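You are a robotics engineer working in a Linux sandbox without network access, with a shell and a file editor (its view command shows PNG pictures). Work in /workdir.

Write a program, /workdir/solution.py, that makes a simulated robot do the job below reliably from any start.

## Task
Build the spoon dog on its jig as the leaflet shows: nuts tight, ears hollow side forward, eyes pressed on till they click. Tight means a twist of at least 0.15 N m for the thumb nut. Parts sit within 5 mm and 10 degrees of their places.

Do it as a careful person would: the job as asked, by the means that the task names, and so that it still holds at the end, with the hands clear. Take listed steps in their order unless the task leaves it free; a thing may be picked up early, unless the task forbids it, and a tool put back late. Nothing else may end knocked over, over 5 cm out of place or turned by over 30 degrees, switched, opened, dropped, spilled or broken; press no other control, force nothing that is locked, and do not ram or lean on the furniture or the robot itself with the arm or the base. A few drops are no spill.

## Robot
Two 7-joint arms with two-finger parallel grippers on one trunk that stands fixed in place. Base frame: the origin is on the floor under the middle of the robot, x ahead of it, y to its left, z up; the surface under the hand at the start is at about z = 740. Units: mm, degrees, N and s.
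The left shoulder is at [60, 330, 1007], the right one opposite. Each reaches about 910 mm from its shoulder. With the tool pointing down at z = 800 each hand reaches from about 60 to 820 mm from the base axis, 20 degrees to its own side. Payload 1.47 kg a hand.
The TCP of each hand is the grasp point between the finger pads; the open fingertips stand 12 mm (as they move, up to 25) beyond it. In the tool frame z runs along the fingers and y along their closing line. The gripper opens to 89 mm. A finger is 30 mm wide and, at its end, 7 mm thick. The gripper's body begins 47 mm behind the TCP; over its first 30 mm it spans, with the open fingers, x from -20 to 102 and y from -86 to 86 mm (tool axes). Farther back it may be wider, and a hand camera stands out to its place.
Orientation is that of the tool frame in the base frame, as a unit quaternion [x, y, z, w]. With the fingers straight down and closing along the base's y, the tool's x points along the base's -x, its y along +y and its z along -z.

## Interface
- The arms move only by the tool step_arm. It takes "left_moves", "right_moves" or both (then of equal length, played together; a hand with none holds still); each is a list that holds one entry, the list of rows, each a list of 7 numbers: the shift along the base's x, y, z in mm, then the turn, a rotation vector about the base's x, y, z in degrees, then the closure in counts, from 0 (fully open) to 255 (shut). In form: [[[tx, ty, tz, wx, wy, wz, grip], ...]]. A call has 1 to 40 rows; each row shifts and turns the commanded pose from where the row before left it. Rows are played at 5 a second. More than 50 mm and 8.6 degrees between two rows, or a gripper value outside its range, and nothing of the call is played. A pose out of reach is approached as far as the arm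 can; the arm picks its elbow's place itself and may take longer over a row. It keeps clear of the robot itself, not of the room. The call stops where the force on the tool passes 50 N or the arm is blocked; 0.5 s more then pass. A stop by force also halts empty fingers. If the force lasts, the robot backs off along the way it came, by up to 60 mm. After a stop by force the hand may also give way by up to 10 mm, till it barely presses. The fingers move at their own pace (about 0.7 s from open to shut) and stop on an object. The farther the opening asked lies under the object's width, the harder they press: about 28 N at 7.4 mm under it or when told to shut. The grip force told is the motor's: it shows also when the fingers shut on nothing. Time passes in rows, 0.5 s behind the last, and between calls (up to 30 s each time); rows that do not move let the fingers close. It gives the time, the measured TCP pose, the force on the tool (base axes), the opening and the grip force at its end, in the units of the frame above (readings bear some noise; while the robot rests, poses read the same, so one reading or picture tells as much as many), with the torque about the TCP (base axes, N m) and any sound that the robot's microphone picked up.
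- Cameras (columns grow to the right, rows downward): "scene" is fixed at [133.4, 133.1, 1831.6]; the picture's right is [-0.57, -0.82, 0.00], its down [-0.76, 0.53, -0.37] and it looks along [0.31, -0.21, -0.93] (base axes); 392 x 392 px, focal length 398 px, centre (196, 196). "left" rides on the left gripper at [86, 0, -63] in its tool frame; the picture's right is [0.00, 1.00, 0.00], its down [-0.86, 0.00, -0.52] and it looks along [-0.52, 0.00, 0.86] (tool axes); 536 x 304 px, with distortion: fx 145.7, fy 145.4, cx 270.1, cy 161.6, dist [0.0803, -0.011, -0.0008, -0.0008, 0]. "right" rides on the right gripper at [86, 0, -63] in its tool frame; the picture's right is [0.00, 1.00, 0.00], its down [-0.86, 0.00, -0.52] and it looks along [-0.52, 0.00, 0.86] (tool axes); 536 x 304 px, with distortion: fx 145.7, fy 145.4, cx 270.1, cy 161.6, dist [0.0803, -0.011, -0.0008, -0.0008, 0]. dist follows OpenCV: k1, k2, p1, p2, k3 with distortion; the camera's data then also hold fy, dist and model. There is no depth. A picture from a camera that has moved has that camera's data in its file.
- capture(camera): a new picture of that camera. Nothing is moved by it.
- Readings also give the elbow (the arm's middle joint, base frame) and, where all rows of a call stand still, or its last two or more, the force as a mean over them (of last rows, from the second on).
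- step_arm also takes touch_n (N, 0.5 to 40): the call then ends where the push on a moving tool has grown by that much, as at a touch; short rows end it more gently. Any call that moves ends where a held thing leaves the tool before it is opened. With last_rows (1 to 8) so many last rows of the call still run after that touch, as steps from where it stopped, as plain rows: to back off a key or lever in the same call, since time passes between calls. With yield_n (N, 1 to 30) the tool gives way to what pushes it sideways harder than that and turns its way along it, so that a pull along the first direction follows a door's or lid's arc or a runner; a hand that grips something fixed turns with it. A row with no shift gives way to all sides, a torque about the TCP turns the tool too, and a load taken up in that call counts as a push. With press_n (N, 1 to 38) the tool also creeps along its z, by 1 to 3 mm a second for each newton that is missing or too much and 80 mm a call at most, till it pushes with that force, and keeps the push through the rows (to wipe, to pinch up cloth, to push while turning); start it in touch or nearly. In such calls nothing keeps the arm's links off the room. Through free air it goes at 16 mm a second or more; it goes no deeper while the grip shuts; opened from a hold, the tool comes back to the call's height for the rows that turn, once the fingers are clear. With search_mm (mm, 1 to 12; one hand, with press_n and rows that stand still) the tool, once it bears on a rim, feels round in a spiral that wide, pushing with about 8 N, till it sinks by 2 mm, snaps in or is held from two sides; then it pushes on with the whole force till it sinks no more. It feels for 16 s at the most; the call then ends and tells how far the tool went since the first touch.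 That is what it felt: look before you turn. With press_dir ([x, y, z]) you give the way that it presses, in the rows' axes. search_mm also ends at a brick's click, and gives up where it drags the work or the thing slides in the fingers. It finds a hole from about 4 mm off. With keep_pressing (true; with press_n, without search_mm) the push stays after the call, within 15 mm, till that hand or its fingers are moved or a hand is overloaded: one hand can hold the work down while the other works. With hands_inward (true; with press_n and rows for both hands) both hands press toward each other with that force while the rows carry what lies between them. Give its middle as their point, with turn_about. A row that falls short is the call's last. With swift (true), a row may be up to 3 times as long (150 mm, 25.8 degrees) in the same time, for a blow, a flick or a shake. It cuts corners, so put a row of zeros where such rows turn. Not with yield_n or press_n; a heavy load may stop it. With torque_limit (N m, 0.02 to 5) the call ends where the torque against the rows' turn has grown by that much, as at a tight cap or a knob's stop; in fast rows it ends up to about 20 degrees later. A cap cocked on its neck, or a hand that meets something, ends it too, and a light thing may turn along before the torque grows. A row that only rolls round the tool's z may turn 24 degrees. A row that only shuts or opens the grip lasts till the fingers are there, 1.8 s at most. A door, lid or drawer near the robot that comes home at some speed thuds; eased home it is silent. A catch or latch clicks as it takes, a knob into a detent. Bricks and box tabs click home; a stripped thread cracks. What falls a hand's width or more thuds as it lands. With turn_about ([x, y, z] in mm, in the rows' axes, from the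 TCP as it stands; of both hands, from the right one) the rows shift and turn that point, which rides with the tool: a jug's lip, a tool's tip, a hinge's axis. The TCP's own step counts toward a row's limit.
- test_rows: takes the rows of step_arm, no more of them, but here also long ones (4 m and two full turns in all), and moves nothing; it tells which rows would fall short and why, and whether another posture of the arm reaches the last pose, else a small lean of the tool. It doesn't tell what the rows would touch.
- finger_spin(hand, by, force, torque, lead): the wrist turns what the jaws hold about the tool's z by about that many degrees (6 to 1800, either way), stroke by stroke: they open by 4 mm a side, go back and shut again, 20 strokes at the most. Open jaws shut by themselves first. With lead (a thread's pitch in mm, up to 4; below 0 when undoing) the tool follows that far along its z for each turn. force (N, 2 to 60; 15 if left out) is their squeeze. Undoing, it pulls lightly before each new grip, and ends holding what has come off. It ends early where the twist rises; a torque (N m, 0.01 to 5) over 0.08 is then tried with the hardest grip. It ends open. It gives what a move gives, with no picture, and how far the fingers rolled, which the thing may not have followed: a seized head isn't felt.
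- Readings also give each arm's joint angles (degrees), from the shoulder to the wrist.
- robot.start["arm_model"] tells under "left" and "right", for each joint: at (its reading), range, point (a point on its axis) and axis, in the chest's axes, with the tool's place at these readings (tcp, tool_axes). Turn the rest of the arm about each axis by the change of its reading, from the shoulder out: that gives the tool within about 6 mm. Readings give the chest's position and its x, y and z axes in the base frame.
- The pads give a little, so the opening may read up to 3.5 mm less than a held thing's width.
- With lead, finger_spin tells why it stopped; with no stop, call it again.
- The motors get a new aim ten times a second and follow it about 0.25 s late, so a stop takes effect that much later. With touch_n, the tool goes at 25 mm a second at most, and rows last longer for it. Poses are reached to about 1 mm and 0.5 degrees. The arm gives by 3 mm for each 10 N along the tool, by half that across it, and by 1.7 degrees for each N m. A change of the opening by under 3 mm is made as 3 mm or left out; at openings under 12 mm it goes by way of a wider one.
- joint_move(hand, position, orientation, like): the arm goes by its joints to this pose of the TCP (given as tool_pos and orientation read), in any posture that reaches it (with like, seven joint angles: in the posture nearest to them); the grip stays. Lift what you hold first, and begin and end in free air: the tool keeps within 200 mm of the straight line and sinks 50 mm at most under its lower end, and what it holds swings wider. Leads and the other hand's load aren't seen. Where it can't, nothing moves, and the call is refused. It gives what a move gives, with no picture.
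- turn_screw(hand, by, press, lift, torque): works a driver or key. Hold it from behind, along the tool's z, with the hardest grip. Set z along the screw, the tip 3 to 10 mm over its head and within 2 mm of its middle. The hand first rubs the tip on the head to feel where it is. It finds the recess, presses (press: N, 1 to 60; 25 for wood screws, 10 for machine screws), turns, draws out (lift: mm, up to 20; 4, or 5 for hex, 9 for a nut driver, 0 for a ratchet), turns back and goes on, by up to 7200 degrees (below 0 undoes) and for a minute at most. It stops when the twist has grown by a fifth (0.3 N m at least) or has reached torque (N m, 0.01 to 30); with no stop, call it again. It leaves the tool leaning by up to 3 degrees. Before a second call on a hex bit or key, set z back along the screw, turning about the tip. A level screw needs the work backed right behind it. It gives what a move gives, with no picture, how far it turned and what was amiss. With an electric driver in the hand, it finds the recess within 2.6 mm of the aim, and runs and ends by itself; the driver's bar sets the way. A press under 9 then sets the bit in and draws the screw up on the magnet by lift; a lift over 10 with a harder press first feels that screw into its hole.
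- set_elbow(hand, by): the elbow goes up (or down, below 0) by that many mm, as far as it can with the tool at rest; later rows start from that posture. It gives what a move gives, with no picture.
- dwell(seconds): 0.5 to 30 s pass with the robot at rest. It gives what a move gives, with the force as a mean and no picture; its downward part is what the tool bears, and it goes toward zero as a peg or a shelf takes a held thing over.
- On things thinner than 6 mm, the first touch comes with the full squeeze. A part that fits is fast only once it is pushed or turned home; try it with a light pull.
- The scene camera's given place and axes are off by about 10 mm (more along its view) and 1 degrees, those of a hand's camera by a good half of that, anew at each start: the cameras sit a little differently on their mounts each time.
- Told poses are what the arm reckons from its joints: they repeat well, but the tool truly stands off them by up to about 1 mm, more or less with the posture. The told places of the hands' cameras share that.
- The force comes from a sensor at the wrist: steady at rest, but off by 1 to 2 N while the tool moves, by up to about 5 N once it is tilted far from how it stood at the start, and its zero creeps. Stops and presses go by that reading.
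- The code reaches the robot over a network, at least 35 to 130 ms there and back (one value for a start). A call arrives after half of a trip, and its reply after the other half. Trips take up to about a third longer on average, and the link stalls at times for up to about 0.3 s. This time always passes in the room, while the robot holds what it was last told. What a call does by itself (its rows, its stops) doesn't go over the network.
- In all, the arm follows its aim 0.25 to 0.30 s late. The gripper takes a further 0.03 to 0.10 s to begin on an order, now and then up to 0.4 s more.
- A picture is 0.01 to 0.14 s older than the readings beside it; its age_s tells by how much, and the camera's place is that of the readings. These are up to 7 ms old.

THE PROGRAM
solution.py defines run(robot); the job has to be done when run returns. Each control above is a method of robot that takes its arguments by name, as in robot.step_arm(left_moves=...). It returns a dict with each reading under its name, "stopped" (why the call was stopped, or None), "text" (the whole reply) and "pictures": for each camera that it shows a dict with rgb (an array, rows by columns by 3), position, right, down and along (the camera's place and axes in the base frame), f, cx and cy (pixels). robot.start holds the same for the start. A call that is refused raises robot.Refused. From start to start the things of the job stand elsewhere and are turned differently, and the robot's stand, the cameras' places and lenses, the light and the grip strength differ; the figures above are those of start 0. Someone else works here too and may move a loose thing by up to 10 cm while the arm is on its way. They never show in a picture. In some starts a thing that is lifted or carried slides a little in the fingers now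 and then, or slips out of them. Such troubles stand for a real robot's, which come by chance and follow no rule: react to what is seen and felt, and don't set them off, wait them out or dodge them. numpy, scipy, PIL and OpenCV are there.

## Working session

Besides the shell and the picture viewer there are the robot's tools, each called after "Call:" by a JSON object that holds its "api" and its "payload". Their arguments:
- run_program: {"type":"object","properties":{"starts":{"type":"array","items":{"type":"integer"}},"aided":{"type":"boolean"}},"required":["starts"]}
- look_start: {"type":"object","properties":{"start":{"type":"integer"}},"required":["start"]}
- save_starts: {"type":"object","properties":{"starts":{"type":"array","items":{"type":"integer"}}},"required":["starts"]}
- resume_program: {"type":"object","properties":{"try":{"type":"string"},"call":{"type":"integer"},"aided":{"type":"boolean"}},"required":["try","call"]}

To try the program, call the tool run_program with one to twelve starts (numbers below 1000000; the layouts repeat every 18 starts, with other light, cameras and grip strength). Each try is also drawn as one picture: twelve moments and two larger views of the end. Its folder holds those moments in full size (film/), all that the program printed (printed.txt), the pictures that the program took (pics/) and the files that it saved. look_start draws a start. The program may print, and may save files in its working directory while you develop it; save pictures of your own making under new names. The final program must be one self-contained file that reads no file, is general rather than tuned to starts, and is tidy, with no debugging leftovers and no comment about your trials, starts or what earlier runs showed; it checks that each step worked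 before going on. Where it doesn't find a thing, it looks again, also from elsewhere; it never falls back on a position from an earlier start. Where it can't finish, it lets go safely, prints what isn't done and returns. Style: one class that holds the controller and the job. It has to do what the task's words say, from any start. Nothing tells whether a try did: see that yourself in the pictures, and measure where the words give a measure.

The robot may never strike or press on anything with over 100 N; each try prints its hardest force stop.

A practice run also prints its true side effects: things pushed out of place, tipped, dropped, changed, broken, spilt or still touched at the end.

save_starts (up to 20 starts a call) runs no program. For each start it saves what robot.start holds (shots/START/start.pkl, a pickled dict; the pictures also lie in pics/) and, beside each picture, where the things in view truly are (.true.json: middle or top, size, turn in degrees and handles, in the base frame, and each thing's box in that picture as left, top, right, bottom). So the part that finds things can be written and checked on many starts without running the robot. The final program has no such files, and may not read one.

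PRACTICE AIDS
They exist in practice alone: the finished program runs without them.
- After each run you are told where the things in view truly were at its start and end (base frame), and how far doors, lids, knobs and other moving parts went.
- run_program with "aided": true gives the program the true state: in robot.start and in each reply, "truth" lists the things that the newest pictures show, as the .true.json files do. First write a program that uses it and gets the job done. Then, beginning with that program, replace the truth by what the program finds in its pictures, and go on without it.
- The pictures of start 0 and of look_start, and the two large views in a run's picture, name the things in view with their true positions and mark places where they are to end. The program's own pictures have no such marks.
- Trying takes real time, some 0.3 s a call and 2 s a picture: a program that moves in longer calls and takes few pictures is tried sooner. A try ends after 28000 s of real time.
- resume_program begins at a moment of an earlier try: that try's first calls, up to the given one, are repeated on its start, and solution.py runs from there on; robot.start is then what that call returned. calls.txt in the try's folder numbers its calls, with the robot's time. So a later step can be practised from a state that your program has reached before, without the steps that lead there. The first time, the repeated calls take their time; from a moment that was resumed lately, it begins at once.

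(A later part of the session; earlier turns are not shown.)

Call:
{"api": "run_program", "payload": {"starts": [110,111,112,113,114,115,116,117,118,119,120,121], "aided": true}}

```text
start 110: the program ran to its end; ended at 2636 s after 1423 calls; force stops 0; side effects: none; picture: runs/049_start110/film.png
truly, at the start (base frame, mm): spoon spine middle [663.0, 330.0, 762.0], turned -13.0 degrees; spoon tongue middle [513.0, 399.0, 768.0], turned -90.0 degrees; spoon skull middle [418.0, 387.0, 779.0], turned -90.0 degrees; right hind leg middle [628.0, -139.0, 791.0], turned 80.0 degrees; left hind leg middle [746.0, -189.0, 795.0], turned 174.0 degrees; right front leg middle [785.0, -284.0, 791.0], turned -174.0 degrees; left front leg middle [566.0, -288.0, 795.0], turned 90.0 degrees; spoon ear middle [450.0, -125.0, 780.0], turned -90.0 degrees; spoon ear middle [450.0, -175.0, 780.0], turned -90.0 degrees; spoon tail middle [450.0, -236.0, 793.0], turned -90.0 degrees; spacer ring middle [450.0, -280.0, 759.0], turned -90.0 degrees; spacer ring middle [450.0, -325.0, 759.0], turned -90.0 degrees; thumb nut middle [579.0, 52.0, 761.0], turned -44.0 degrees; thumb nut middle [333.0, -278.0, 749.0], turned -72.0 degrees; thumb nut middle [438.0, 37.0, 749.0], turned 175.0 degrees; bead eye middle [692.0, -258.0, 746.0], turned 133.0 degrees
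truly, at the end (base frame, mm): spoon spine middle [570.0, 104.0, 869.0], turned -90.0 degrees; spoon tongue middle [571.0, 211.0, 884.0], turned -91.0 degrees; spoon skull middle [571.0, 194.0, 895.0], turned -91.0 degrees; right hind leg middle [591.0, 21.0, 803.0], turned -87.0 degrees; left hind leg middle [548.0, 20.0, 807.0], turned -89.0 degrees; right front leg middle [592.0, 135.0, 803.0], turned -90.0 degrees; left front leg middle [548.0, 133.0, 807.0], turned -88.0 degrees; spoon ear middle [586.0, 178.0, 922.0], turned -91.0 degrees; spoon ear middle [555.0, 180.0, 922.0], turned -90.0 degrees; spoon tail middle [570.0, -34.0, 886.0], turned -90.0 degrees; spacer ring middle [570.0, 2.0, 865.0], turned 122.0 degrees; spacer ring middle [570.0, 102.0, 865.0], turned 92.0 degrees; thumb nut middle [570.0, 157.0, 907.0], turned 41.0 degrees; thumb nut middle [570.0, 3.0, 877.0], turned -179.0 degrees; thumb nut middle [570.0, 103.0, 877.0], turned -51.0 degrees; bead eye middle [562.0, 205.0, 904.0], turned 134.0 degrees
At the shoulder spacer: the shoulder spacer stays 3.7 mm off its seat.
At the shoulder spacer: the shoulder spacer stays 2.8 mm off its seat.
The spoon dog is built.

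start 111: the program ran to its end; ended at 1956 s after 1220 calls; force stops 0; side effects: none; picture: runs/049_start111/film.png
truly, at the start (base frame, mm): spoon spine middle [576.0, 86.0, 791.0], turned 150.0 degrees; spoon tongue middle [573.0, 370.0, 768.0], turned -91.0 degrees; spoon skull middle [478.0, 360.0, 779.0], turned -91.0 degrees; right hind leg middle [641.0, -92.0, 791.0], turned -144.0 degrees; left hind leg middle [819.0, -302.0, 795.0], turned -69.0 degrees; right front leg middle [714.0, -229.0, 791.0], turned 1.0 degrees; left front leg middle [606.0, -304.0, 795.0], turned 111.0 degrees; spoon ear middle [500.0, -125.0, 780.0], turned -90.0 degrees; spoon ear middle [500.0, -175.0, 780.0], turned -90.0 degrees; spoon tail middle [500.0, -236.0, 793.0], turned -90.0 degrees; spacer ring middle [500.0, -280.0, 759.0], turned -90.0 degrees; spacer ring middle [500.0, -325.0, 759.0], turned -90.0 degrees; thumb nut middle [451.0, -218.0, 759.0], turned -3.0 degrees; thumb nut middle [490.0, -53.0, 749.0], turned 90.0 degrees; thumb nut middle [617.0, -186.0, 749.0], turned 114.0 degrees; bead eye middle [451.0, -23.0, 746.0], turned -142.0 degrees
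truly, at the end (base frame, mm): spoon spine middle [620.0, 104.0, 869.0], turned -90.0 degrees; spoon tongue middle [623.0, 211.0, 884.0], turned -92.0 degrees; spoon skull middle [621.0, 195.0, 895.0], turned -91.0 degrees; right hind leg middle [640.0, 22.0, 803.0], turned -87.0 degrees; left hind leg middle [598.0, 20.0, 807.0], turned -89.0 degrees; right front leg middle [641.0, 136.0, 803.0], turned -88.0 degrees; left front leg middle [598.0, 134.0, 807.0], turned -90.0 degrees; spoon ear middle [634.0, 180.0, 922.0], turned -92.0 degrees; spoon ear middle [605.0, 179.0, 922.0], turned -90.0 degrees; spoon tail middle [620.0, -34.0, 886.0], turned -90.0 degrees; spacer ring middle [620.0, 3.0, 865.0], turned 172.0 degrees; spacer ring middle [620.0, 103.0, 865.0], turned -91.0 degrees; thumb nut middle [620.0, 3.0, 877.0], turned 163.0 degrees; thumb nut middle [620.0, 103.0, 877.0], turned 108.0 degrees; thumb nut middle [620.0, 157.0, 907.0], turned -108.0 degrees; bead eye middle [629.0, 205.0, 904.0], turned -48.0 degrees
The spoon dog is built.

start 112: the program ran to its end; ended at 2159 s after 1161 calls; force stops 0; side effects: none; picture: runs/049_start112/film.png
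truly, at the start (base frame, mm): spoon spine middle [756.0, 534.0, 761.0], turned -161.0 degrees; spoon tongue middle [561.0, 476.0, 768.0], turned -87.0 degrees; spoon skull middle [466.0, 459.0, 779.0], turned -87.0 degrees; right hind leg middle [594.0, -98.0, 791.0], turned -91.0 degrees; left hind leg middle [704.0, -95.0, 795.0], turned 7.0 degrees; right front leg middle [877.0, -126.0, 791.0], turned 154.0 degrees; left front leg middle [653.0, -219.0, 795.0], turned 92.0 degrees; spoon ear middle [505.0, -4.0, 780.0], turned -90.0 degrees; spoon ear middle [504.0, -54.0, 780.0], turned -90.0 degrees; spoon tail middle [504.0, -116.0, 793.0], turned -90.0 degrees; spacer ring middle [503.0, -160.0, 759.0], turned -90.0 degrees; spacer ring middle [503.0, -205.0, 759.0], turned -90.0 degrees; thumb nut middle [457.0, 259.0, 749.0], turned 26.0 degrees; thumb nut middle [692.0, 33.0, 752.0], turned -166.0 degrees; thumb nut middle [436.0, 131.0, 749.0], turned -151.0 degrees; bead eye middle [496.0, 76.0, 746.0], turned -174.0 degrees
truly, at the end (base frame, mm): spoon spine middle [620.0, 205.0, 869.0], turned -90.0 degrees; spoon tongue middle [619.0, 311.0, 884.0], turned -90.0 degrees; spoon skull middle [620.0, 295.0, 895.0], turned -90.0 degrees; right hind leg middle [641.0, 123.0, 803.0], turned -87.0 degrees; left hind leg middle [598.0, 121.0, 807.0], turned -89.0 degrees; right front leg middle [643.0, 235.0, 803.0], turned -91.0 degrees; left front leg middle [598.0, 235.0, 807.0], turned -90.0 degrees; spoon ear middle [636.0, 280.0, 922.0], turned -88.0 degrees; spoon ear middle [604.0, 280.0, 922.0], turned -89.0 degrees; spoon tail middle [620.0, 67.0, 886.0], turned -90.0 degrees; spacer ring middle [620.0, 103.0, 865.0], turned 120.0 degrees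; spacer ring middle [620.0, 204.0, 865.0], turned 1.0 degrees; thumb nut middle [620.0, 103.0, 877.0], turned -67.0 degrees; thumb nut middle [620.0, 257.0, 907.0], turned 74.0 degrees; thumb nut middle [620.0, 203.0, 877.0], turned -19.0 degrees; bead eye middle [611.0, 305.0, 904.0], turned 74.0 degrees
The spoon dog is built.

start 113: the program ran to its end; ended at 2203 s after 1268 calls; force stops 0; side effects: none; picture: runs/049_start113/film.png
truly, at the start (base frame, mm): spoon spine middle [548.0, 147.0, 791.0], turned 137.0 degrees; spoon tongue middle [514.0, 333.0, 768.0], turned -91.0 degrees; spoon skull middle [419.0, 322.0, 779.0], turned -91.0 degrees; right hind leg middle [546.0, -189.0, 791.0], turned -3.0 degrees; left hind leg middle [563.0, -347.0, 795.0], turned 95.0 degrees; right front leg middle [765.0, -368.0, 791.0], turned -125.0 degrees; left front leg middle [732.0, -249.0, 795.0], turned -30.0 degrees; spoon ear middle [450.0, -175.0, 780.0], turned -90.0 degrees; spoon ear middle [450.0, -225.0, 780.0], turned -90.0 degrees; spoon tail middle [450.0, -286.0, 793.0], turned -90.0 degrees; spacer ring middle [450.0, -330.0, 759.0], turned -90.0 degrees; spacer ring middle [450.0, -375.0, 759.0], turned -90.0 degrees; thumb nut middle [585.0, 10.0, 761.0], turned 54.0 degrees; thumb nut middle [626.0, -87.0, 761.0], turned 87.0 degrees; thumb nut middle [537.0, -125.0, 749.0], turned 127.0 degrees; bead eye middle [407.0, -57.0, 746.0], turned 130.0 degrees
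truly, at the end (base frame, mm): spoon spine middle [570.0, 55.0, 869.0], turned -90.0 degrees; spoon tongue middle [570.0, 162.0, 884.0], turned -90.0 degrees; spoon skull middle [569.0, 146.0, 895.0], turned -90.0 degrees; right hind leg middle [591.0, -27.0, 803.0], turned -86.0 degrees; left hind leg middle [549.0, -29.0, 807.0], turned -90.0 degrees; right front leg middle [591.0, 85.0, 803.0], turned -90.0 degrees; left front leg middle [548.0, 85.0, 807.0], turned -90.0 degrees; spoon ear middle [554.0, 131.0, 922.0], turned -88.0 degrees; spoon ear middle [585.0, 130.0, 922.0], turned -89.0 degrees; spoon tail middle [571.0, -83.0, 886.0], turned -90.0 degrees; spacer ring middle [570.0, -47.0, 865.0], turned 119.0 degrees; spacer ring middle [570.0, 53.0, 865.0], turned 75.0 degrees; thumb nut middle [570.0, 54.0, 877.0], turned -111.0 degrees; thumb nut middle [570.0, -46.0, 877.0], turned -55.0 degrees; thumb nut middle [570.0, 108.0, 907.0], turned 101.0 degrees; bead eye middle [561.0, 156.0, 904.0], turned -109.0 degrees
At the left hind leg: the left hind leg slipped out of the fingers.
The spoon dog is built.

start 114: the program ran to its end; ended at 2288 s after 1296 calls; force stops 0; side effects: none; picture: runs/049_start114/film.png
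truly, at the start (base frame, mm): spoon spine middle [589.0, 203.0, 791.0], turned 39.0 degrees; spoon tongue middle [571.0, 383.0, 768.0], turned -94.0 degrees; spoon skull middle [475.0, 377.0, 779.0], turned -94.0 degrees; right hind leg middle [598.0, -198.0, 791.0], turned -76.0 degrees; left hind leg middle [845.0, -240.0, 795.0], turned -55.0 degrees; right front leg middle [692.0, -208.0, 791.0], turned -94.0 degrees; left front leg middle [642.0, -79.0, 795.0], turned 28.0 degrees; spoon ear middle [510.0, -131.0, 780.0], turned -92.0 degrees; spoon ear middle [508.0, -181.0, 780.0], turned -92.0 degrees; spoon tail middle [506.0, -243.0, 793.0], turned -92.0 degrees; spacer ring middle [504.0, -286.0, 759.0], turned -92.0 degrees; spacer ring middle [503.0, -331.0, 759.0], turned -92.0 degrees; thumb nut middle [426.0, -50.0, 749.0], turned -151.0 degrees; thumb nut middle [523.0, -88.0, 751.0], turned 89.0 degrees; thumb nut middle [380.0, -127.0, 749.0], turned -107.0 degrees; fittings board middle [476.0, -225.0, 750.0], turned -92.0 degrees
truly, at the end (base frame, mm): spoon spine middle [620.0, 105.0, 869.0], turned -90.0 degrees; spoon tongue middle [620.0, 212.0, 884.0], turned -90.0 degrees; spoon skull middle [620.0, 195.0, 895.0], turned -91.0 degrees; right hind leg middle [641.0, 23.0, 803.0], turned -87.0 degrees; left hind leg middle [597.0, 20.0, 807.0], turned -86.0 degrees; right front leg middle [643.0, 134.0, 803.0], turned -93.0 degrees; left front leg middle [598.0, 136.0, 807.0], turned -90.0 degrees; spoon ear middle [605.0, 181.0, 922.0], turned -86.0 degrees; spoon ear middle [635.0, 179.0, 922.0], turned -91.0 degrees; spoon tail middle [622.0, -33.0, 886.0], turned -90.0 degrees; spacer ring middle [620.0, 4.0, 865.0], turned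 136.0 degrees; spacer ring middle [619.0, 104.0, 865.0], turned -61.0 degrees; thumb nut middle [620.0, 4.0, 877.0], turned -145.0 degrees; thumb nut middle [620.0, 158.0, 907.0], turned 114.0 degrees; thumb nut middle [620.0, 104.0, 877.0], turned -18.0 degrees; bead eye middle [629.0, 205.0, 904.0], turned 146.0 degrees
At the spine: the spine slipped out of the fingers.
At the right front leg: the right front leg slipped out of the fingers.
The spoon dog is built.

start 115: the program ran to its end; ended at 2495 s after 1383 calls; force stops 0; side effects: none; picture: runs/049_start115/film.png
truly, at the start (base frame, mm): spoon spine middle [453.0, 170.0, 791.0], turned 176.0 degrees; spoon tongue middle [436.0, 499.0, 768.0], turned -90.0 degrees; spoon skull middle [341.0, 487.0, 779.0], turned -90.0 degrees; right hind leg middle [487.0, -71.0, 791.0], turned -91.0 degrees; left hind leg middle [747.0, -115.0, 795.0], turned -48.0 degrees; right front leg middle [586.0, -93.0, 791.0], turned -97.0 degrees; left front leg middle [498.0, -212.0, 795.0], turned -85.0 degrees; spoon ear middle [400.0, -25.0, 780.0], turned -90.0 degrees; spoon ear middle [400.0, -75.0, 780.0], turned -90.0 degrees; spoon tail middle [400.0, -136.0, 793.0], turned -90.0 degrees; spacer ring middle [400.0, -180.0, 759.0], turned -90.0 degrees; spacer ring middle [400.0, -225.0, 759.0], turned -90.0 degrees; thumb nut middle [701.0, -204.0, 749.0], turned 89.0 degrees; thumb nut middle [362.0, 106.0, 749.0], turned 84.0 degrees; thumb nut middle [375.0, 53.0, 749.0], turned 129.0 degrees; bead eye middle [520.0, 78.0, 758.0], turned -136.0 degrees
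truly, at the end (base frame, mm): spoon spine middle [520.0, 205.0, 869.0], turned -90.0 degrees; spoon tongue middle [519.0, 312.0, 884.0], turned -89.0 degrees; spoon skull middle [519.0, 296.0, 895.0], turned -88.0 degrees; right hind leg middle [540.0, 123.0, 803.0], turned -87.0 degrees; left hind leg middle [498.0, 121.0, 807.0], turned -89.0 degrees; right front leg middle [542.0, 235.0, 803.0], turned -90.0 degrees; left front leg middle [498.0, 235.0, 807.0], turned -90.0 degrees; spoon ear middle [504.0, 279.0, 922.0], turned -88.0 degrees; spoon ear middle [535.0, 281.0, 922.0], turned -88.0 degrees; spoon tail middle [520.0, 67.0, 886.0], turned -90.0 degrees; spacer ring middle [520.0, 103.0, 865.0], turned 137.0 degrees; spacer ring middle [520.0, 203.0, 865.0], turned -91.0 degrees; thumb nut middle [520.0, 104.0, 877.0], turned -133.0 degrees; thumb nut middle [520.0, 258.0, 907.0], turned 9.0 degrees; thumb nut middle [520.0, 204.0, 877.0], turned 54.0 degrees; bead eye middle [510.0, 306.0, 904.0], turned 168.0 degrees
At the spine: the eye had to be pushed from where it lay.
At the left hind leg: the left hind leg slipped out of the fingers.
At the left hind leg: the fingers didn't close on the left hind leg.
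At the left hind leg: the left hind leg has slid in the fingers.
At the left hind leg: the left hind leg was put down.
The spoon dog is built.

start 116: the program ran to its end; ended at 2083 s after 1124 calls; force stops 0; side effects: none; picture: runs/049_start116/film.png
truly, at the start (base frame, mm): spoon spine middle [446.0, 225.0, 758.0], turned 57.0 degrees; spoon tongue middle [516.0, 441.0, 768.0], turned -86.0 degrees; spoon skull middle [422.0, 422.0, 779.0], turned -86.0 degrees; right hind leg middle [558.0, -126.0, 791.0], turned -78.0 degrees; left hind leg middle [704.0, -263.0, 795.0], turned -39.0 degrees; right front leg middle [692.0, -139.0, 791.0], turned 52.0 degrees; left front leg middle [569.0, -267.0, 795.0], turned -93.0 degrees; spoon ear middle [434.0, -26.0, 780.0], turned -92.0 degrees; spoon ear middle [432.0, -76.0, 780.0], turned -92.0 degrees; spoon tail middle [430.0, -137.0, 793.0], turned -92.0 degrees; spacer ring middle [429.0, -181.0, 759.0], turned -92.0 degrees; spacer ring middle [427.0, -226.0, 759.0], turned -92.0 degrees; thumb nut middle [522.0, 10.0, 761.0], turned -69.0 degrees; thumb nut middle [547.0, 63.0, 761.0], turned -7.0 degrees; thumb nut middle [360.0, -39.0, 759.0], turned -93.0 degrees; bead eye middle [497.0, -164.0, 746.0], turned -91.0 degrees
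truly, at the end (base frame, mm): spoon spine middle [570.0, 154.0, 869.0], turned -90.0 degrees; spoon tongue middle [570.0, 261.0, 884.0], turned -90.0 degrees; spoon skull middle [569.0, 245.0, 895.0], turned -89.0 degrees; right hind leg middle [593.0, 69.0, 803.0], turned -94.0 degrees; left hind leg middle [548.0, 70.0, 807.0], turned -87.0 degrees; right front leg middle [593.0, 183.0, 803.0], turned -93.0 degrees; left front leg middle [547.0, 184.0, 807.0], turned -88.0 degrees; spoon ear middle [554.0, 230.0, 922.0], turned -85.0 degrees; spoon ear middle [585.0, 229.0, 922.0], turned -89.0 degrees; spoon tail middle [571.0, 16.0, 886.0], turned -90.0 degrees; spacer ring middle [570.0, 52.0, 865.0], turned 123.0 degrees; thumb nut middle [570.0, 207.0, 907.0], turned 120.0 degrees; thumb nut middle [570.0, 53.0, 877.0], turned 131.0 degrees; thumb nut middle [570.0, 153.0, 877.0], turned -81.0 degrees; bead eye middle [561.0, 255.0, 904.0], turned 0.0 degrees; bead eye middle [578.0, 255.0, 904.0], turned 46.0 degrees
The spoon dog is built.

start 117: the program ran to its end; ended at 2033 s after 1027 calls; force stops 0; side effects: none; picture: runs/049_start117/film.png
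truly, at the start (base frame, mm): spoon spine middle [434.0, 6.0, 766.0], turned -146.0 degrees; spoon tongue middle [455.0, 273.0, 768.0], turned -83.0 degrees; spoon skull middle [363.0, 249.0, 779.0], turned -83.0 degrees; right hind leg middle [350.0, -111.0, 791.0], turned 27.0 degrees; left hind leg middle [741.0, -324.0, 795.0], turned -141.0 degrees; right front leg middle [518.0, -223.0, 791.0], turned 60.0 degrees; left front leg middle [563.0, -395.0, 795.0], turned -171.0 degrees; spoon ear middle [394.0, -215.0, 780.0], turned -87.0 degrees; spoon ear middle [397.0, -265.0, 780.0], turned -87.0 degrees; spoon tail middle [400.0, -326.0, 793.0], turned -87.0 degrees; spacer ring middle [402.0, -370.0, 759.0], turned -87.0 degrees; spacer ring middle [404.0, -415.0, 759.0], turned -87.0 degrees; thumb nut middle [521.0, -137.0, 761.0], turned -52.0 degrees; thumb nut middle [355.0, -374.0, 759.0], turned -177.0 degrees; thumb nut middle [355.0, -311.0, 759.0], turned 40.0 degrees; bead eye middle [275.0, -265.0, 746.0], turned -103.0 degrees
truly, at the end (base frame, mm): spoon spine middle [520.0, 4.0, 869.0], turned -90.0 degrees; spoon tongue middle [520.0, 111.0, 884.0], turned -90.0 degrees; spoon skull middle [519.0, 94.0, 895.0], turned -89.0 degrees; right hind leg middle [541.0, -78.0, 803.0], turned -87.0 degrees; left hind leg middle [498.0, -80.0, 807.0], turned -89.0 degrees; right front leg middle [540.0, 35.0, 803.0], turned -88.0 degrees; left front leg middle [497.0, 33.0, 807.0], turned -88.0 degrees; spoon ear middle [535.0, 79.0, 922.0], turned -90.0 degrees; spoon ear middle [504.0, 78.0, 922.0], turned -89.0 degrees; spoon tail middle [522.0, -134.0, 886.0], turned -90.0 degrees; spacer ring middle [520.0, -98.0, 865.0], turned -89.0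 degrees; spacer ring middle [520.0, 3.0, 865.0], turned -75.0 degrees; thumb nut middle [520.0, 3.0, 877.0], turned 95.0 degrees; thumb nut middle [520.0, 57.0, 907.0], turned -43.0 degrees; thumb nut middle [520.0, -97.0, 877.0], turned 177.0 degrees; bead eye middle [528.0, 105.0, 904.0], turned -177.0 degrees
The spoon dog is built.

start 118: the program ran to its end; ended at 2017 s after 1425 calls; force stops 0; side effects: none; picture: runs/049_start118/film.png
truly, at the start (base frame, mm): spoon spine middle [566.0, 208.0, 760.0], turned 20.0 degrees; spoon tongue middle [617.0, 530.0, 768.0], turned -95.0 degrees; spoon skull middle [521.0, 525.0, 779.0], turned -95.0 degrees; right hind leg middle [647.0, 37.0, 791.0], turned -2.0 degrees; left hind leg middle [895.0, -106.0, 795.0], turned 147.0 degrees; right front leg middle [767.0, -29.0, 791.0], turned -94.0 degrees; left front leg middle [722.0, -154.0, 795.0], turned -153.0 degrees; spoon ear middle [550.0, 25.0, 780.0], turned -90.0 degrees; spoon ear middle [550.0, -25.0, 780.0], turned -90.0 degrees; spoon tail middle [550.0, -86.0, 793.0], turned -90.0 degrees; spacer ring middle [550.0, -130.0, 759.0], turned -90.0 degrees; spacer ring middle [550.0, -175.0, 759.0], turned -90.0 degrees; thumb nut middle [447.0, -131.0, 749.0], turned 95.0 degrees; thumb nut middle [512.0, 21.0, 759.0], turned 5.0 degrees; thumb nut middle [449.0, 104.0, 749.0], turned 46.0 degrees; bead eye middle [426.0, -204.0, 746.0], turned -139.0 degrees
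truly, at the end (base frame, mm): spoon spine middle [716.0, 156.0, 843.0], turned -63.0 degrees; spoon tongue middle [617.0, 530.0, 768.0], turned -95.0 degrees; spoon skull middle [521.0, 525.0, 779.0], turned -95.0 degrees; right hind leg middle [796.0, 121.0, 759.0], turned -163.0 degrees; left hind leg middle [746.0, 142.0, 772.0], turned -65.0 degrees; right front leg middle [708.0, 224.0, 812.0], turned -65.0 degrees; left front leg middle [669.0, 203.0, 815.0], turned -64.0 degrees; spoon ear middle [550.0, 25.0, 780.0], turned -90.0 degrees; spoon ear middle [550.0, -25.0, 780.0], turned -90.0 degrees; spoon tail middle [550.0, -86.0, 793.0], turned -90.0 degrees; spacer ring middle [781.0, -2.0, 743.0], turned 163.0 degrees; spacer ring middle [715.0, 157.0, 839.0], turned -63.0 degrees; thumb nut middle [619.0, 93.0, 751.0], turned -19.0 degrees; thumb nut middle [719.0, 151.0, 849.0], turned 102.0 degrees; thumb nut middle [506.0, 139.0, 749.0], turned 0.0 degrees; bead eye middle [627.0, -33.0, 746.0], turned -74.0 degrees
At the hip nut: the nut slipped out of the fingers.
At the hip nut: the hip nut's thread hasn't caught.
At the hip nut: the spine isn't as it should be.
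At the hip nut: the spine isn't as it should be.
At the hip nut: the spine isn't as it should be.
At the hip nut: the spine isn't as it should be.
At the hip nut: the spine isn't as it should be.
At the hip nut: the spine isn't as it should be.
At the hip nut: the spine isn't as it should be.
At the hip nut: the nut isn't where it was.
At the hip nut: the spine isn't as it should be.
At the hip nut: the spine isn't as it should be.
At the hip nut: the spine isn't as it should be.
At the hip nut: the spine isn't as it should be.
At the hip nut: the spine isn't as it should be.
At the hip nut: the spine isn't as it should be.
At the hip nut: the spine isn't as it should be.
Stopped: the hip nut can't be mounted: the spine isn't as it should be.
Not done: hip nut, tail, tongue, skull, neck nut, left eye, right eye, left ear, right ear.

start 119: the program ran to its end; ended at 3091 s after 1798 calls; force stops 0; side effects: none; picture: runs/049_start119/film.png
truly, at the start (base frame, mm): spoon spine middle [490.0, 339.0, 789.0], turned 107.0 degrees; spoon tongue middle [393.0, 384.0, 768.0], turned -92.0 degrees; spoon skull middle [297.0, 375.0, 779.0], turned -92.0 degrees; right hind leg middle [493.0, -212.0, 791.0], turned -102.0 degrees; left hind leg middle [649.0, -236.0, 795.0], turned 155.0 degrees; right front leg middle [298.0, 135.0, 791.0], turned -32.0 degrees; left front leg middle [628.0, -353.0, 795.0], turned 9.0 degrees; spoon ear middle [352.0, -142.0, 780.0], turned -88.0 degrees; spoon ear middle [354.0, -192.0, 780.0], turned -88.0 degrees; spoon tail middle [357.0, -253.0, 793.0], turned -88.0 degrees; spacer ring middle [358.0, -297.0, 759.0], turned -88.0 degrees; spacer ring middle [360.0, -342.0, 759.0], turned -88.0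 degrees; thumb nut middle [282.0, 33.0, 749.0], turned 109.0 degrees; thumb nut middle [498.0, -61.0, 751.0], turned -131.0 degrees; thumb nut middle [228.0, -217.0, 749.0], turned 122.0 degrees; bead eye middle [269.0, -84.0, 746.0], turned -2.0 degrees
truly, at the end (base frame, mm): spoon spine middle [470.0, 104.0, 869.0], turned -90.0 degrees; spoon tongue middle [470.0, 211.0, 884.0], turned -90.0 degrees; spoon skull middle [470.0, 195.0, 895.0], turned -90.0 degrees; right hind leg middle [491.0, 22.0, 803.0], turned -87.0 degrees; left hind leg middle [449.0, 21.0, 807.0], turned -91.0 degrees; right front leg middle [490.0, 135.0, 803.0], turned -87.0 degrees; left front leg middle [448.0, 134.0, 807.0], turned -89.0 degrees; spoon ear middle [455.0, 180.0, 922.0], turned -88.0 degrees; spoon ear middle [486.0, 179.0, 922.0], turned -90.0 degrees; spoon tail middle [471.0, -34.0, 886.0], turned -90.0 degrees; spacer ring middle [470.0, 2.0, 865.0], turned -90.0 degrees; spacer ring middle [470.0, 102.0, 865.0], turned -104.0 degrees; thumb nut middle [470.0, 103.0, 877.0], turned -51.0 degrees; thumb nut middle [470.0, 157.0, 907.0], turned 82.0 degrees; thumb nut middle [470.0, 3.0, 877.0], turned 164.0 degrees; bead eye middle [479.0, 205.0, 904.0], turned -2.0 degrees
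At the shoulder nut: the nut isn't where it was.
At the tongue: the tongue slipped out of the fingers.
At the left ear: the ear slipped out of the fingers.
At the right ear: the ear had to be pushed from where it lay.
At the right ear: the ear had to be pushed from where it lay.
At the right ear: the ear had to be pushed from where it lay.
At the right ear: the ear had to be pushed from where it lay.
At the right ear: the ear had to be pushed from where it lay.
At the right ear: the ear had to be pushed from where it lay.
At the right ear: the ear had to be pushed from where it lay.
At the right ear: the ear slipped out of the fingers.
The spoon dog is built.

start 120: the program ran to its end; ended at 2112 s after 1363 calls; force stops 0; side effects: none; picture: runs/049_start120/film.png
truly, at the start (base frame, mm): spoon spine middle [575.0, 285.0, 756.0], turned 87.0 degrees; spoon tongue middle [391.0, 385.0, 768.0], turned -87.0 degrees; spoon skull middle [297.0, 367.0, 779.0], turned -87.0 degrees; right hind leg middle [437.0, -202.0, 791.0], turned -95.0 degrees; left hind leg middle [715.0, -278.0, 795.0], turned -6.0 degrees; right front leg middle [535.0, -128.0, 791.0], turned -126.0 degrees; left front leg middle [476.0, -322.0, 795.0], turned -128.0 degrees; spoon ear middle [353.0, -140.0, 780.0], turned -89.0 degrees; spoon ear middle [354.0, -190.0, 780.0], turned -89.0 degrees; spoon tail middle [355.0, -251.0, 793.0], turned -89.0 degrees; spacer ring middle [356.0, -295.0, 759.0], turned -89.0 degrees; spacer ring middle [357.0, -340.0, 759.0], turned -89.0 degrees; thumb nut middle [380.0, 30.0, 749.0], turned -49.0 degrees; thumb nut middle [390.0, -34.0, 749.0], turned -129.0 degrees; thumb nut middle [245.0, -171.0, 749.0],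 turned -116.0 degrees; bead eye middle [439.0, -133.0, 746.0], turned 132.0 degrees
truly, at the end (base frame, mm): spoon spine middle [470.0, 105.0, 869.0], turned -90.0 degrees; spoon tongue middle [470.0, 211.0, 884.0], turned -90.0 degrees; spoon skull middle [470.0, 195.0, 895.0], turned -90.0 degrees; right hind leg middle [490.0, 22.0, 803.0], turned -87.0 degrees; left hind leg middle [448.0, 20.0, 807.0], turned -88.0 degrees; right front leg middle [492.0, 135.0, 803.0], turned -90.0 degrees; left front leg middle [449.0, 135.0, 807.0], turned -92.0 degrees; spoon ear middle [485.0, 180.0, 922.0], turned -90.0 degrees; spoon ear middle [454.0, 180.0, 922.0], turned -91.0 degrees; spoon tail middle [471.0, -33.0, 886.0], turned -90.0 degrees; spacer ring middle [469.0, 3.0, 865.0], turned -78.0 degrees; spacer ring middle [470.0, 103.0, 865.0], turned -107.0 degrees; thumb nut middle [470.0, 3.0, 877.0], turned -151.0 degrees; thumb nut middle [470.0, 157.0, 907.0], turned -118.0 degrees; thumb nut middle [470.0, 103.0, 877.0], turned 33.0 degrees; bead eye middle [478.0, 205.0, 904.0], turned -123.0 degrees
At the neck nut: the nut isn't where it was.
The spoon dog is built.

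start 121: the program ran to its end; ended at 2110 s after 1135 calls; force stops 0; side effects: none; picture: runs/049_start121/film.png
truly, at the start (base frame, mm): spoon spine middle [342.0, 27.0, 756.0], turned -75.0 degrees; spoon tongue middle [410.0, 281.0, 768.0], turned -90.0 degrees; spoon skull middle [315.0, 269.0, 779.0], turned -90.0 degrees; right hind leg middle [460.0, -299.0, 791.0], turned -91.0 degrees; left hind leg middle [722.0, -326.0, 795.0], turned -4.0 degrees; right front leg middle [627.0, -265.0, 791.0], turned -90.0 degrees; left front leg middle [464.0, -419.0, 795.0], turned -84.0 degrees; spoon ear middle [347.0, -245.0, 780.0], turned -89.0 degrees; spoon ear middle [347.0, -295.0, 780.0], turned -89.0 degrees; spoon tail middle [348.0, -356.0, 793.0], turned -89.0 degrees; spacer ring middle [348.0, -400.0, 759.0], turned -89.0 degrees; spacer ring middle [349.0, -445.0, 759.0], turned -89.0 degrees; thumb nut middle [250.0, -53.0, 749.0], turned 35.0 degrees; thumb nut middle [517.0, -114.0, 761.0], turned 8.0 degrees; thumb nut middle [388.0, -177.0, 749.0], turned 4.0 degrees; bead eye middle [404.0, -455.0, 746.0], turned -139.0 degrees
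truly, at the end (base frame, mm): spoon spine middle [470.0, 4.0, 869.0], turned -90.0 degrees; spoon tongue middle [470.0, 111.0, 884.0], turned -90.0 degrees; spoon skull middle [470.0, 94.0, 895.0], turned -90.0 degrees; right hind leg middle [491.0, -78.0, 803.0], turned -87.0 degrees; left hind leg middle [447.0, -81.0, 807.0], turned -86.0 degrees; right front leg middle [493.0, 33.0, 803.0], turned -93.0 degrees; left front leg middle [447.0, 33.0, 807.0], turned -88.0 degrees; spoon ear middle [455.0, 78.0, 922.0], turned -90.0 degrees; spoon ear middle [485.0, 79.0, 922.0], turned -92.0 degrees; spoon tail middle [470.0, -134.0, 886.0], turned -90.0 degrees; spacer ring middle [470.0, -97.0, 865.0], turned -53.0 degrees; spacer ring middle [470.0, 3.0, 865.0], turned -103.0 degrees; thumb nut middle [470.0, 57.0, 907.0], turned 83.0 degrees; thumb nut middle [470.0, -97.0, 877.0], turned -33.0 degrees; thumb nut middle [470.0, 3.0, 877.0], turned -54.0 degrees; bead eye middle [462.0, 104.0, 904.0], turned 71.0 degrees
The spoon dog is built.
```

```bash
cd /workdir; grep -n "At the hip nut" runs/049_start118/log.txt | head -5 | cut -c1-160; n=$(grep "At the hip nut: the nut slipped" runs/049_start118/log.txt | head -1 | sed -E 's/^\[([0-9]+).*/\1/'); echo $n; W=200 X="agree\|elbow\|board" ./lg 049_start118 $((n-25)) 75
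```

```text
[71 p14] calibration left 0.66 [5.3 5.7 4.8 -0.5 -0.6 0.4] [670 253 751] -90.09
[71 p14] calibration right 0.72 [9.4 -8.2 5.3 0.4 -0.1 -0.3] [671 253 752] -90.12
[124 p26] found ((nut 0.76 [450 104 749]) (nut 0.75 [447 -131 749]) (left hind leg 0.73 [895 -106 795]) (nut 0.71 [512 21.0 759]) (left front leg 0.71 [722 -154 795]) (right hind leg 0.68 [648 37.0 79
[124 p26] found ((eye 0.81 [425 -204 747]) (eye 0.77 [627 -33.0 747]))
[124 p26] ===== spine
[124 p26] way spine right pass 9.39 width 3.00 tip [29.6 -5.8 1.2] z [0.3 -1.0 0.0] leans (17)
[132 p29] locate spine 0.68 was 0.65 [-0.8 -0.5 -0.3 0.1 0.1 -0.0]
[134 p29] at grasp spine [0.3 -0.2 -0.1]
[135 p29] closed 2.70 for 3.00 (1.70 1.70 0.60)
[135 p29] lift 4 0.45 2.63 12.00
[136 p29] way spine right pass 6.71 width 3.00 tip [30.9 -5.3 1.2] z [0.3 -1.0 -0.0] leans ()
[138 p29] route right 26 -1.71
[145 p31] watch [-0.7 0.6 10.0] 161.77 own [-9.9 -1.0 -1.2]
[152 p32] watch [-1.9 8.9 4.2] 161.71 own [-9.9 -1.0 -1.2]
[154 p32] in hand spine 0 0 0.55 976 [1.5 -0.6 0.1] [3.6 -0.8 3.3]
[154 p32]    truth [-0.4 0.0 -0.2] tilt 51.50 51
[154 p32] way spine right pass 6.74 width 3.00 tip [29.5 -5.5 2.2] z [0.3 -1.0 0.1] leans ()
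[161 p34] watch [-0.6 1.7 9.8] 160.30 own [-9.8 -1.4 -1.4]
[166 p35] watch [-1.2 9.3 3.5] 160.79 own [-9.8 -1.4 -1.4]
[168 p35] in hand spine 0 0 0.54 1054 [-0.2 0.4 -0.6] [-0.2 0.5 -0.4]
[168 p35]    truth [-0.6 0.9 0.8] tilt 50.60 50
[178 p38] locate spine 0.60 was 0.65 [0.3 0.1 -1.9 -1.1 -0.8 0.7]
[180 p38] at grasp spine [-0.4 -0.3 -0.0]
[181 p38] closed 5.90 for 6.10 (-0.20 -0.50 0.20)
[183 p38] --- mount
[195 p41] align jig 0.64 957 [-0.3 -0.4 -1.0 -0.1 0.0 -0.1]
[199 p42] watch [-7.9 3.3 5.2] 157.80 own [-0.1 -3.0 9.5]
[203 p43] watch [-5.2 -8.1 2.8] 201.85 own [-0.1 -3.0 9.5]
[205 p43] in hand spine 0 0 0.66 1534 [-0.4 0.1 -0.0] [-0.4 -0.7 -0.1]
[205 p43]    truth [0.1 0.2 -0.9] tilt 0.59 1
[208 p43]   peck [0.0 0.0] [-0.0 0.2 1.4]
[208 p43]   in after 1 spine [-0.0 0.2 1.4]
[209 p43]   down [-0.2 0.1 0.7] True (-0.20 0.30 1.10)
[217 p45] inspect spine 0.66 605 [0.7 -0.1 1.0] [-0.1 0.1 0.1]
[217 p45] ===== right front leg
[217 p45] way right front leg left mount 6.44 width 15.70 tip [-2.7 10.1 103] z [-0.1 0.5 -0.9] leans (30 30)
[231 p48] locate right front leg 0.67 was 0.72 [0.1 -0.2 -1.5 0.2 0.1 0.2]
[233 p48] at grasp right front leg [0.6 1.1 -0.2]
[234 p48] closed 16.00 for 15.70 (-0.40 0.30 0.80)
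[234 p48] lift 0 6.55 6.55 12.00
[235 p48] --- mount
[247 p51] align spine 0.59 1001 [0.5 0.1 1.0 -0.0 -0.0 -0.0]
[250 p52] watch [-5.0 -8.1 3.0] 317.28 own [1.0 -1.2 9.9]
[256 p53] watch [-6.1 -5.6 5.6] 225.68 own [1.0 -1.2 9.9]
[260 p53] in hand right front leg 0 0 0.64 813 [0.2 0.2 -0.7] [0.8 0.2 -1.1]
[260 p53]    truth [-0.4 -1.4 -0.7] tilt 0.50 0
[263 p53]   peck [0.0 0.0] [-0.0 0.1 21.9]
[263 p53]   in after 1 right front leg [-0.0 0.1 21.9]
[264 p53]   down [-0.1 -0.4 -0.6] True (0.00 0.40 0.70)
[272 p55] inspect right front leg 0.64 258 [0.3 0.2 -0.2] [0.3 0.4 -0.5]
[272 p55] ===== right hind leg
[272 p55] way right hind leg left mount 4.94 width 15.70 tip [-8.1 -8.1 96.0] z [-0.0 -0.0 -1.0] leans (0 0)
[286 p58] locate right hind leg 0.65 was 0.68 [-0.4 -0.5 -1.0 0.1 -0.0 0.1]
[288 p58] at grasp right hind leg [0.5 -0.0 -0.3]
[289 p58] closed 14.80 for 15.70 (-0.10 -0.10 0.80)
[289 p58] lift 0 6.98 6.98 12.00
[290 p58] --- mount
[293 p58] route left 45 -5.56
[294 p58] tight left 6.49 [458 500] 500.07
[306 p61] align spine 0.58 1077 [-0.8 -0.0 0.1 -0.0 0.0 0.1]
[309 p62] watch [-0.7 -8.2 5.7] 135.98 own [2.0 -4.5 8.7]
[314 p63] watch [-8.6 2.6 4.5] 311.81 own [2.0 -4.5 8.7]
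[319 p63] in hand right hind leg 0 0 0.66 1190 [-0.5 0.0 -0.4] [0.2 -0.1 1.3]
[319 p63]    truth [-0.6 -0.9 -0.4] tilt 0.62 0
[322 p63]   peck [0.0 0.0] [-0.5 0.5 21.4]
[322 p63]   in after 1 right hind leg [-0.5 0.5 21.4]
[323 p63]   down [0.8 -0.5 -0.3] True (0.00 0.00 0.80)
[333 p65] inspect right hind leg 0.60 321 [1.0 0.2 -0.7] [0.0 0.5 -0.4]
[333 p65] ===== left front leg
[333 p65] way left front leg left mount 4.31 width 2.40 tip [2.3 -26.8 54.5] z [0.1 0.5 -0.9] leans (30 30)
[347 p68] locate left front leg 0.69 was 0.71 [0.7 -0.3 -1.1 0.1 -0.2 0.0]
[349 p68] at grasp left front leg [0.3 0.3 0.0]
[350 p68] closed 2.30 for 2.40 (0.10 0.10 0.50)
[350 p68] lift 0 6.82 6.82 12.00
[351 p68] --- mount
```

```bash
cd /workdir && sed -n 2654,2686p bak/solution_047.py
```

```text
    def press(self, hand, force, rows=9, aside=(0, 0)):
        """Pushes down with that force, aslant by as much as the arm gives outward under it, and moves aside."""
        outward = unit((self.tool(hand)[:3, 3] - self.arms[hand].point[0]) * [1, 1, 0])
        self.play(hand, [[*np.divide(aside, 3), 0, 0, 0, 0, self.grip[hand]]] * 3 + self.still(hand, rows - 3),
                  press_n=force, press_dir=unit(-Z - 0.26 * outward).tolist())

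    def off_seat(self, hand, goal):
        return self.held[hand].pose[:3, 3] - goal[:3, 3]

    def peck(self, hand, step, goal, spot):
        """Lowers the held part over a spot near its seat till it touches or is well in. Tells where it then is."""
        off = self.off_seat(hand, goal)
        rise = max(step.entry + 3.5 - off[2], 4.0 * (off[2] < step.entry + 1.5))
        moves = [(0, 0, rise / 2), (0, 0, rise / 2), (*(spot - off[:2]), 0), (0, 0, 0)]
        self.play(hand, [[*move, 0, 0, 0, self.grip[hand]] for move in moves])
        self.feel(hand, shift(0, 0, step.inside - 4.5 - self.off_seat(hand, goal)[2]) @ self.tool(hand), 3.0, 1.0)
        return self.off_seat(hand, goal)

    def find_way_in(self, hand, step, goal):
        """Pecks about over a seat till the held part goes in. A shallow seat is told by the height of its rim."""
        inside, tries = step.inside, []
        if step.finish != "rest":
            aside, sink = {"click": (4.0, 2.5), "screw": (5.0, 1.5)}[step.finish]
            inside = self.peck(hand, step, goal, np.array([0.0, aside]))[2] - sink
        reach = step.play + min(1.6 + 0.8 * self.held[hand].misses, 2.4)
        for _ in range(12):
            tries.append(self.peck(hand, step, goal, likeliest_hole(np.array(tries), step.play, reach)))
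            if tries[-1][2] < inside:
                return True
        return False

    def lower(self, hand, step, goal):
        """Lowers a part that has gone in onto its seat, working it free where it catches. Tells if it got there,
```

```bash
cd /workdir && grep -n "===== hip nut" runs/049_start118/log.txt; n=$(grep "===== hip nut" runs/049_start118/log.txt | head -1 | sed -E 's/^\[([0-9]+).*/\1/'); W=170 X="agree\|elbow\|board\|watch" ./lg 049_start118 $n 62; cat cl
```

```text
196:[636 t984 c110 p121] ===== hip nut
[636 p121] inspect shoulder nut 0.65 208 [-0.1 0.5 0.0] [1.6 1.8 -0.0]
[636 p121] ===== hip nut
[636 p121] way nut left mount 2.58 width 23.00 tip [0.0 -0.0 12.3] z [0.0 -0.0 -1.0] leans (0 0)
[648 p124] locate nut 0.71 was 0.75 [-0.0 -0.7 -0.8 -0.3 -0.2 0.9]
[650 p124] at grasp nut [0.6 0.5 -0.6]
[651 p124] closed 23.80 for 23.00 (0.70 0.30 1.50)
[651 p124] lift 0 5.37 5.37 12.00
[652 p124] --- mount
[654 p124] heard thud
[654 p124] stopped step_arm stopped in row 15 (left hand): the held thing left the tool; the commanded pose is now the measured one
[655 p124] TROUBLE the nut slipped out of the fingers
[669 p127] fell in place? ((0.20 2.61) (0.18 6.00) (0.21 9.05))
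[669 p127] perched? None
[688 p131] found ((nut 0.55 [619 92.0 750]))
[701 p134] closely nut 0.55 0.66 [619 92.4 750] up [0.1 0.9 0.5] moved 0.41
[701 p134]    truth [-0.5 -0.6 -0.6] tilt 59.91 60
[701 p134] way nut left mount 0.31 width 23.00 tip [0.0 -0.0 6.3] z [0.0 -0.0 -1.0] leans (0 0)
[713 p137] locate nut 0.69 was 0.76 [0.3 -1.0 -1.1 -0.1 0.1 0.5]
[715 p137] at grasp nut [-0.2 0.2 0.1]
[716 p137] closed 24.20 for 23.00 (1.00 0.50 1.50)
[716 p137] lift 0 6.90 6.90 12.00
[717 p137] --- mount
[727 p140] align spine 0.60 675 [-0.3 0.3 -0.4 0.0 0.0 0.1]
[733 p141] route right 25 -1.57
[740 p142] in hand nut 0 0 0.68 406 [-0.2 -0.0 -0.3] [-0.3 -0.6 -0.2]
[740 p142]    truth [-0.1 -0.4 -1.3] tilt 0.60 0
[743 p142]   peck [0.0 5.0] [0.4 4.8 8.7]
[745 p142]   peck [0.0 0.0] [-0.8 0.1 5.6]
[745 p142]   in after 1 hip nut [-0.8 0.1 5.6]
[748 p142]   thread True 3.60 0.85
[749 p142] TROUBLE the hip nut's thread hasn't caught
[749 p142] --- mount
[759 p145] align spine 0.14 593 [2.4 -0.8 2.0 -0.0 -0.0 -0.2]
[759 p145] TROUBLE the spine isn't as it should be
[759 p145] way nut left set down 6.31 width 23.00 tip [-0.0 0.1 5.9] z [-0.0 0.0 -1.0] leans (1)
[776 p148] in hand nut 0 0 0.68 191 [-0.2 0.3 -2.1] [-0.9 12.7 -0.0]
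[776 p148]    truth [-0.1 -0.6 1.1] tilt 12.55 14
[778 p148] set down nut [0.1 -0.4 -0.5]
[796 p151] closely nut 0.76 0.68 [504 141 749] up [0.0 -0.0 1.0] moved 0.94
[796 p151]    truth [-0.8 -0.2 0.0] tilt 0.16 0
[796 p151] way nut right set down 6.62 width 23.00 tip [0.0 -0.0 6.3] z [0.0 -0.0 -1.0] leans (0 0)
[808 p154] locate nut 0.76 was 0.68 [0.5 -1.2 0.4 -0.3 -0.0 -1.0]
[810 p154] at grasp nut [-0.5 0.3 0.2]
[811 p154] closed 24.20 for 23.00 (-1.10 0.50 0.00)
[811 p154] lift 0 8.37 8.37 12.00
[812 p154] way nut right set down 6.31 width 23.00 tip [-0.0 -0.5 6.2] z [-0.0 -0.0 -1.0] leans (0)
[820 p156] unwind left [411 238 845] [56.3 11.5 -72.7 149 75.8 75.3 -63.2]
[824 p156]   raised False [411 238 1071] [12.9 -29.6 -26.3 141 49.2 74.1 -64.5]
[831 p157] in hand nut 0 0 0.72 171 [-0.1 -0.1 0.2] [0.2 -0.7 -0.1]
[831 p157]    truth [-0.3 -1.2 -0.5] tilt 0.86 0
[833 p157] set down nut [0.6 -0.0 -1.4]
[835 p157] way nut left mount 3.31 width 23.00 tip [0.0 -0.0 6.3] z [0.0 -0.0 -1.0] leans (0 0)
[850 p160] locate nut 0.71 was 0.68 [0.4 -1.2 -0.4 -0.1 -0.0 -0.9]
[852 p160] at grasp nut [0.5 -0.3 -0.2]
[853 p160] closed 24.20 for 23.00 (0.60 0.60 1.20)
[853 p160] lift 0 7.19 7.19 12.00
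[854 p160] --- mount
[865 p163] align spine 0.20 677 [-0.7 -0.3 0.5 -0.0 -0.0 -0.2]
[865 p163] TROUBLE the spine isn't as it should be
[865 p163] --- mount
[875 p166] align spine 0.19 674 [-1.0 -0.9 0.9 -0.0 -0.0 -0.1]
[875 p166] TROUBLE the spine isn't as it should be
#!/usr/bin/env python3
import sys,re
run,a,b,h=sys.argv[1],int(sys.argv[2]),int(sys.argv[3]),sys.argv[4]
for l in open(f'/workdir/runs/{run}/calls.log'):
    n=int(l.split()[0])
    if a<=n<=b:
        P=l.split('\\n'); print(P[0].split('clock')[0][:75],*[x.replace(h+'_','') for x in P[1:] if re.match(h+'_(tool_pos|ft_force|finger_gap)',x) or not re.match('left|right|chest',x)])
```

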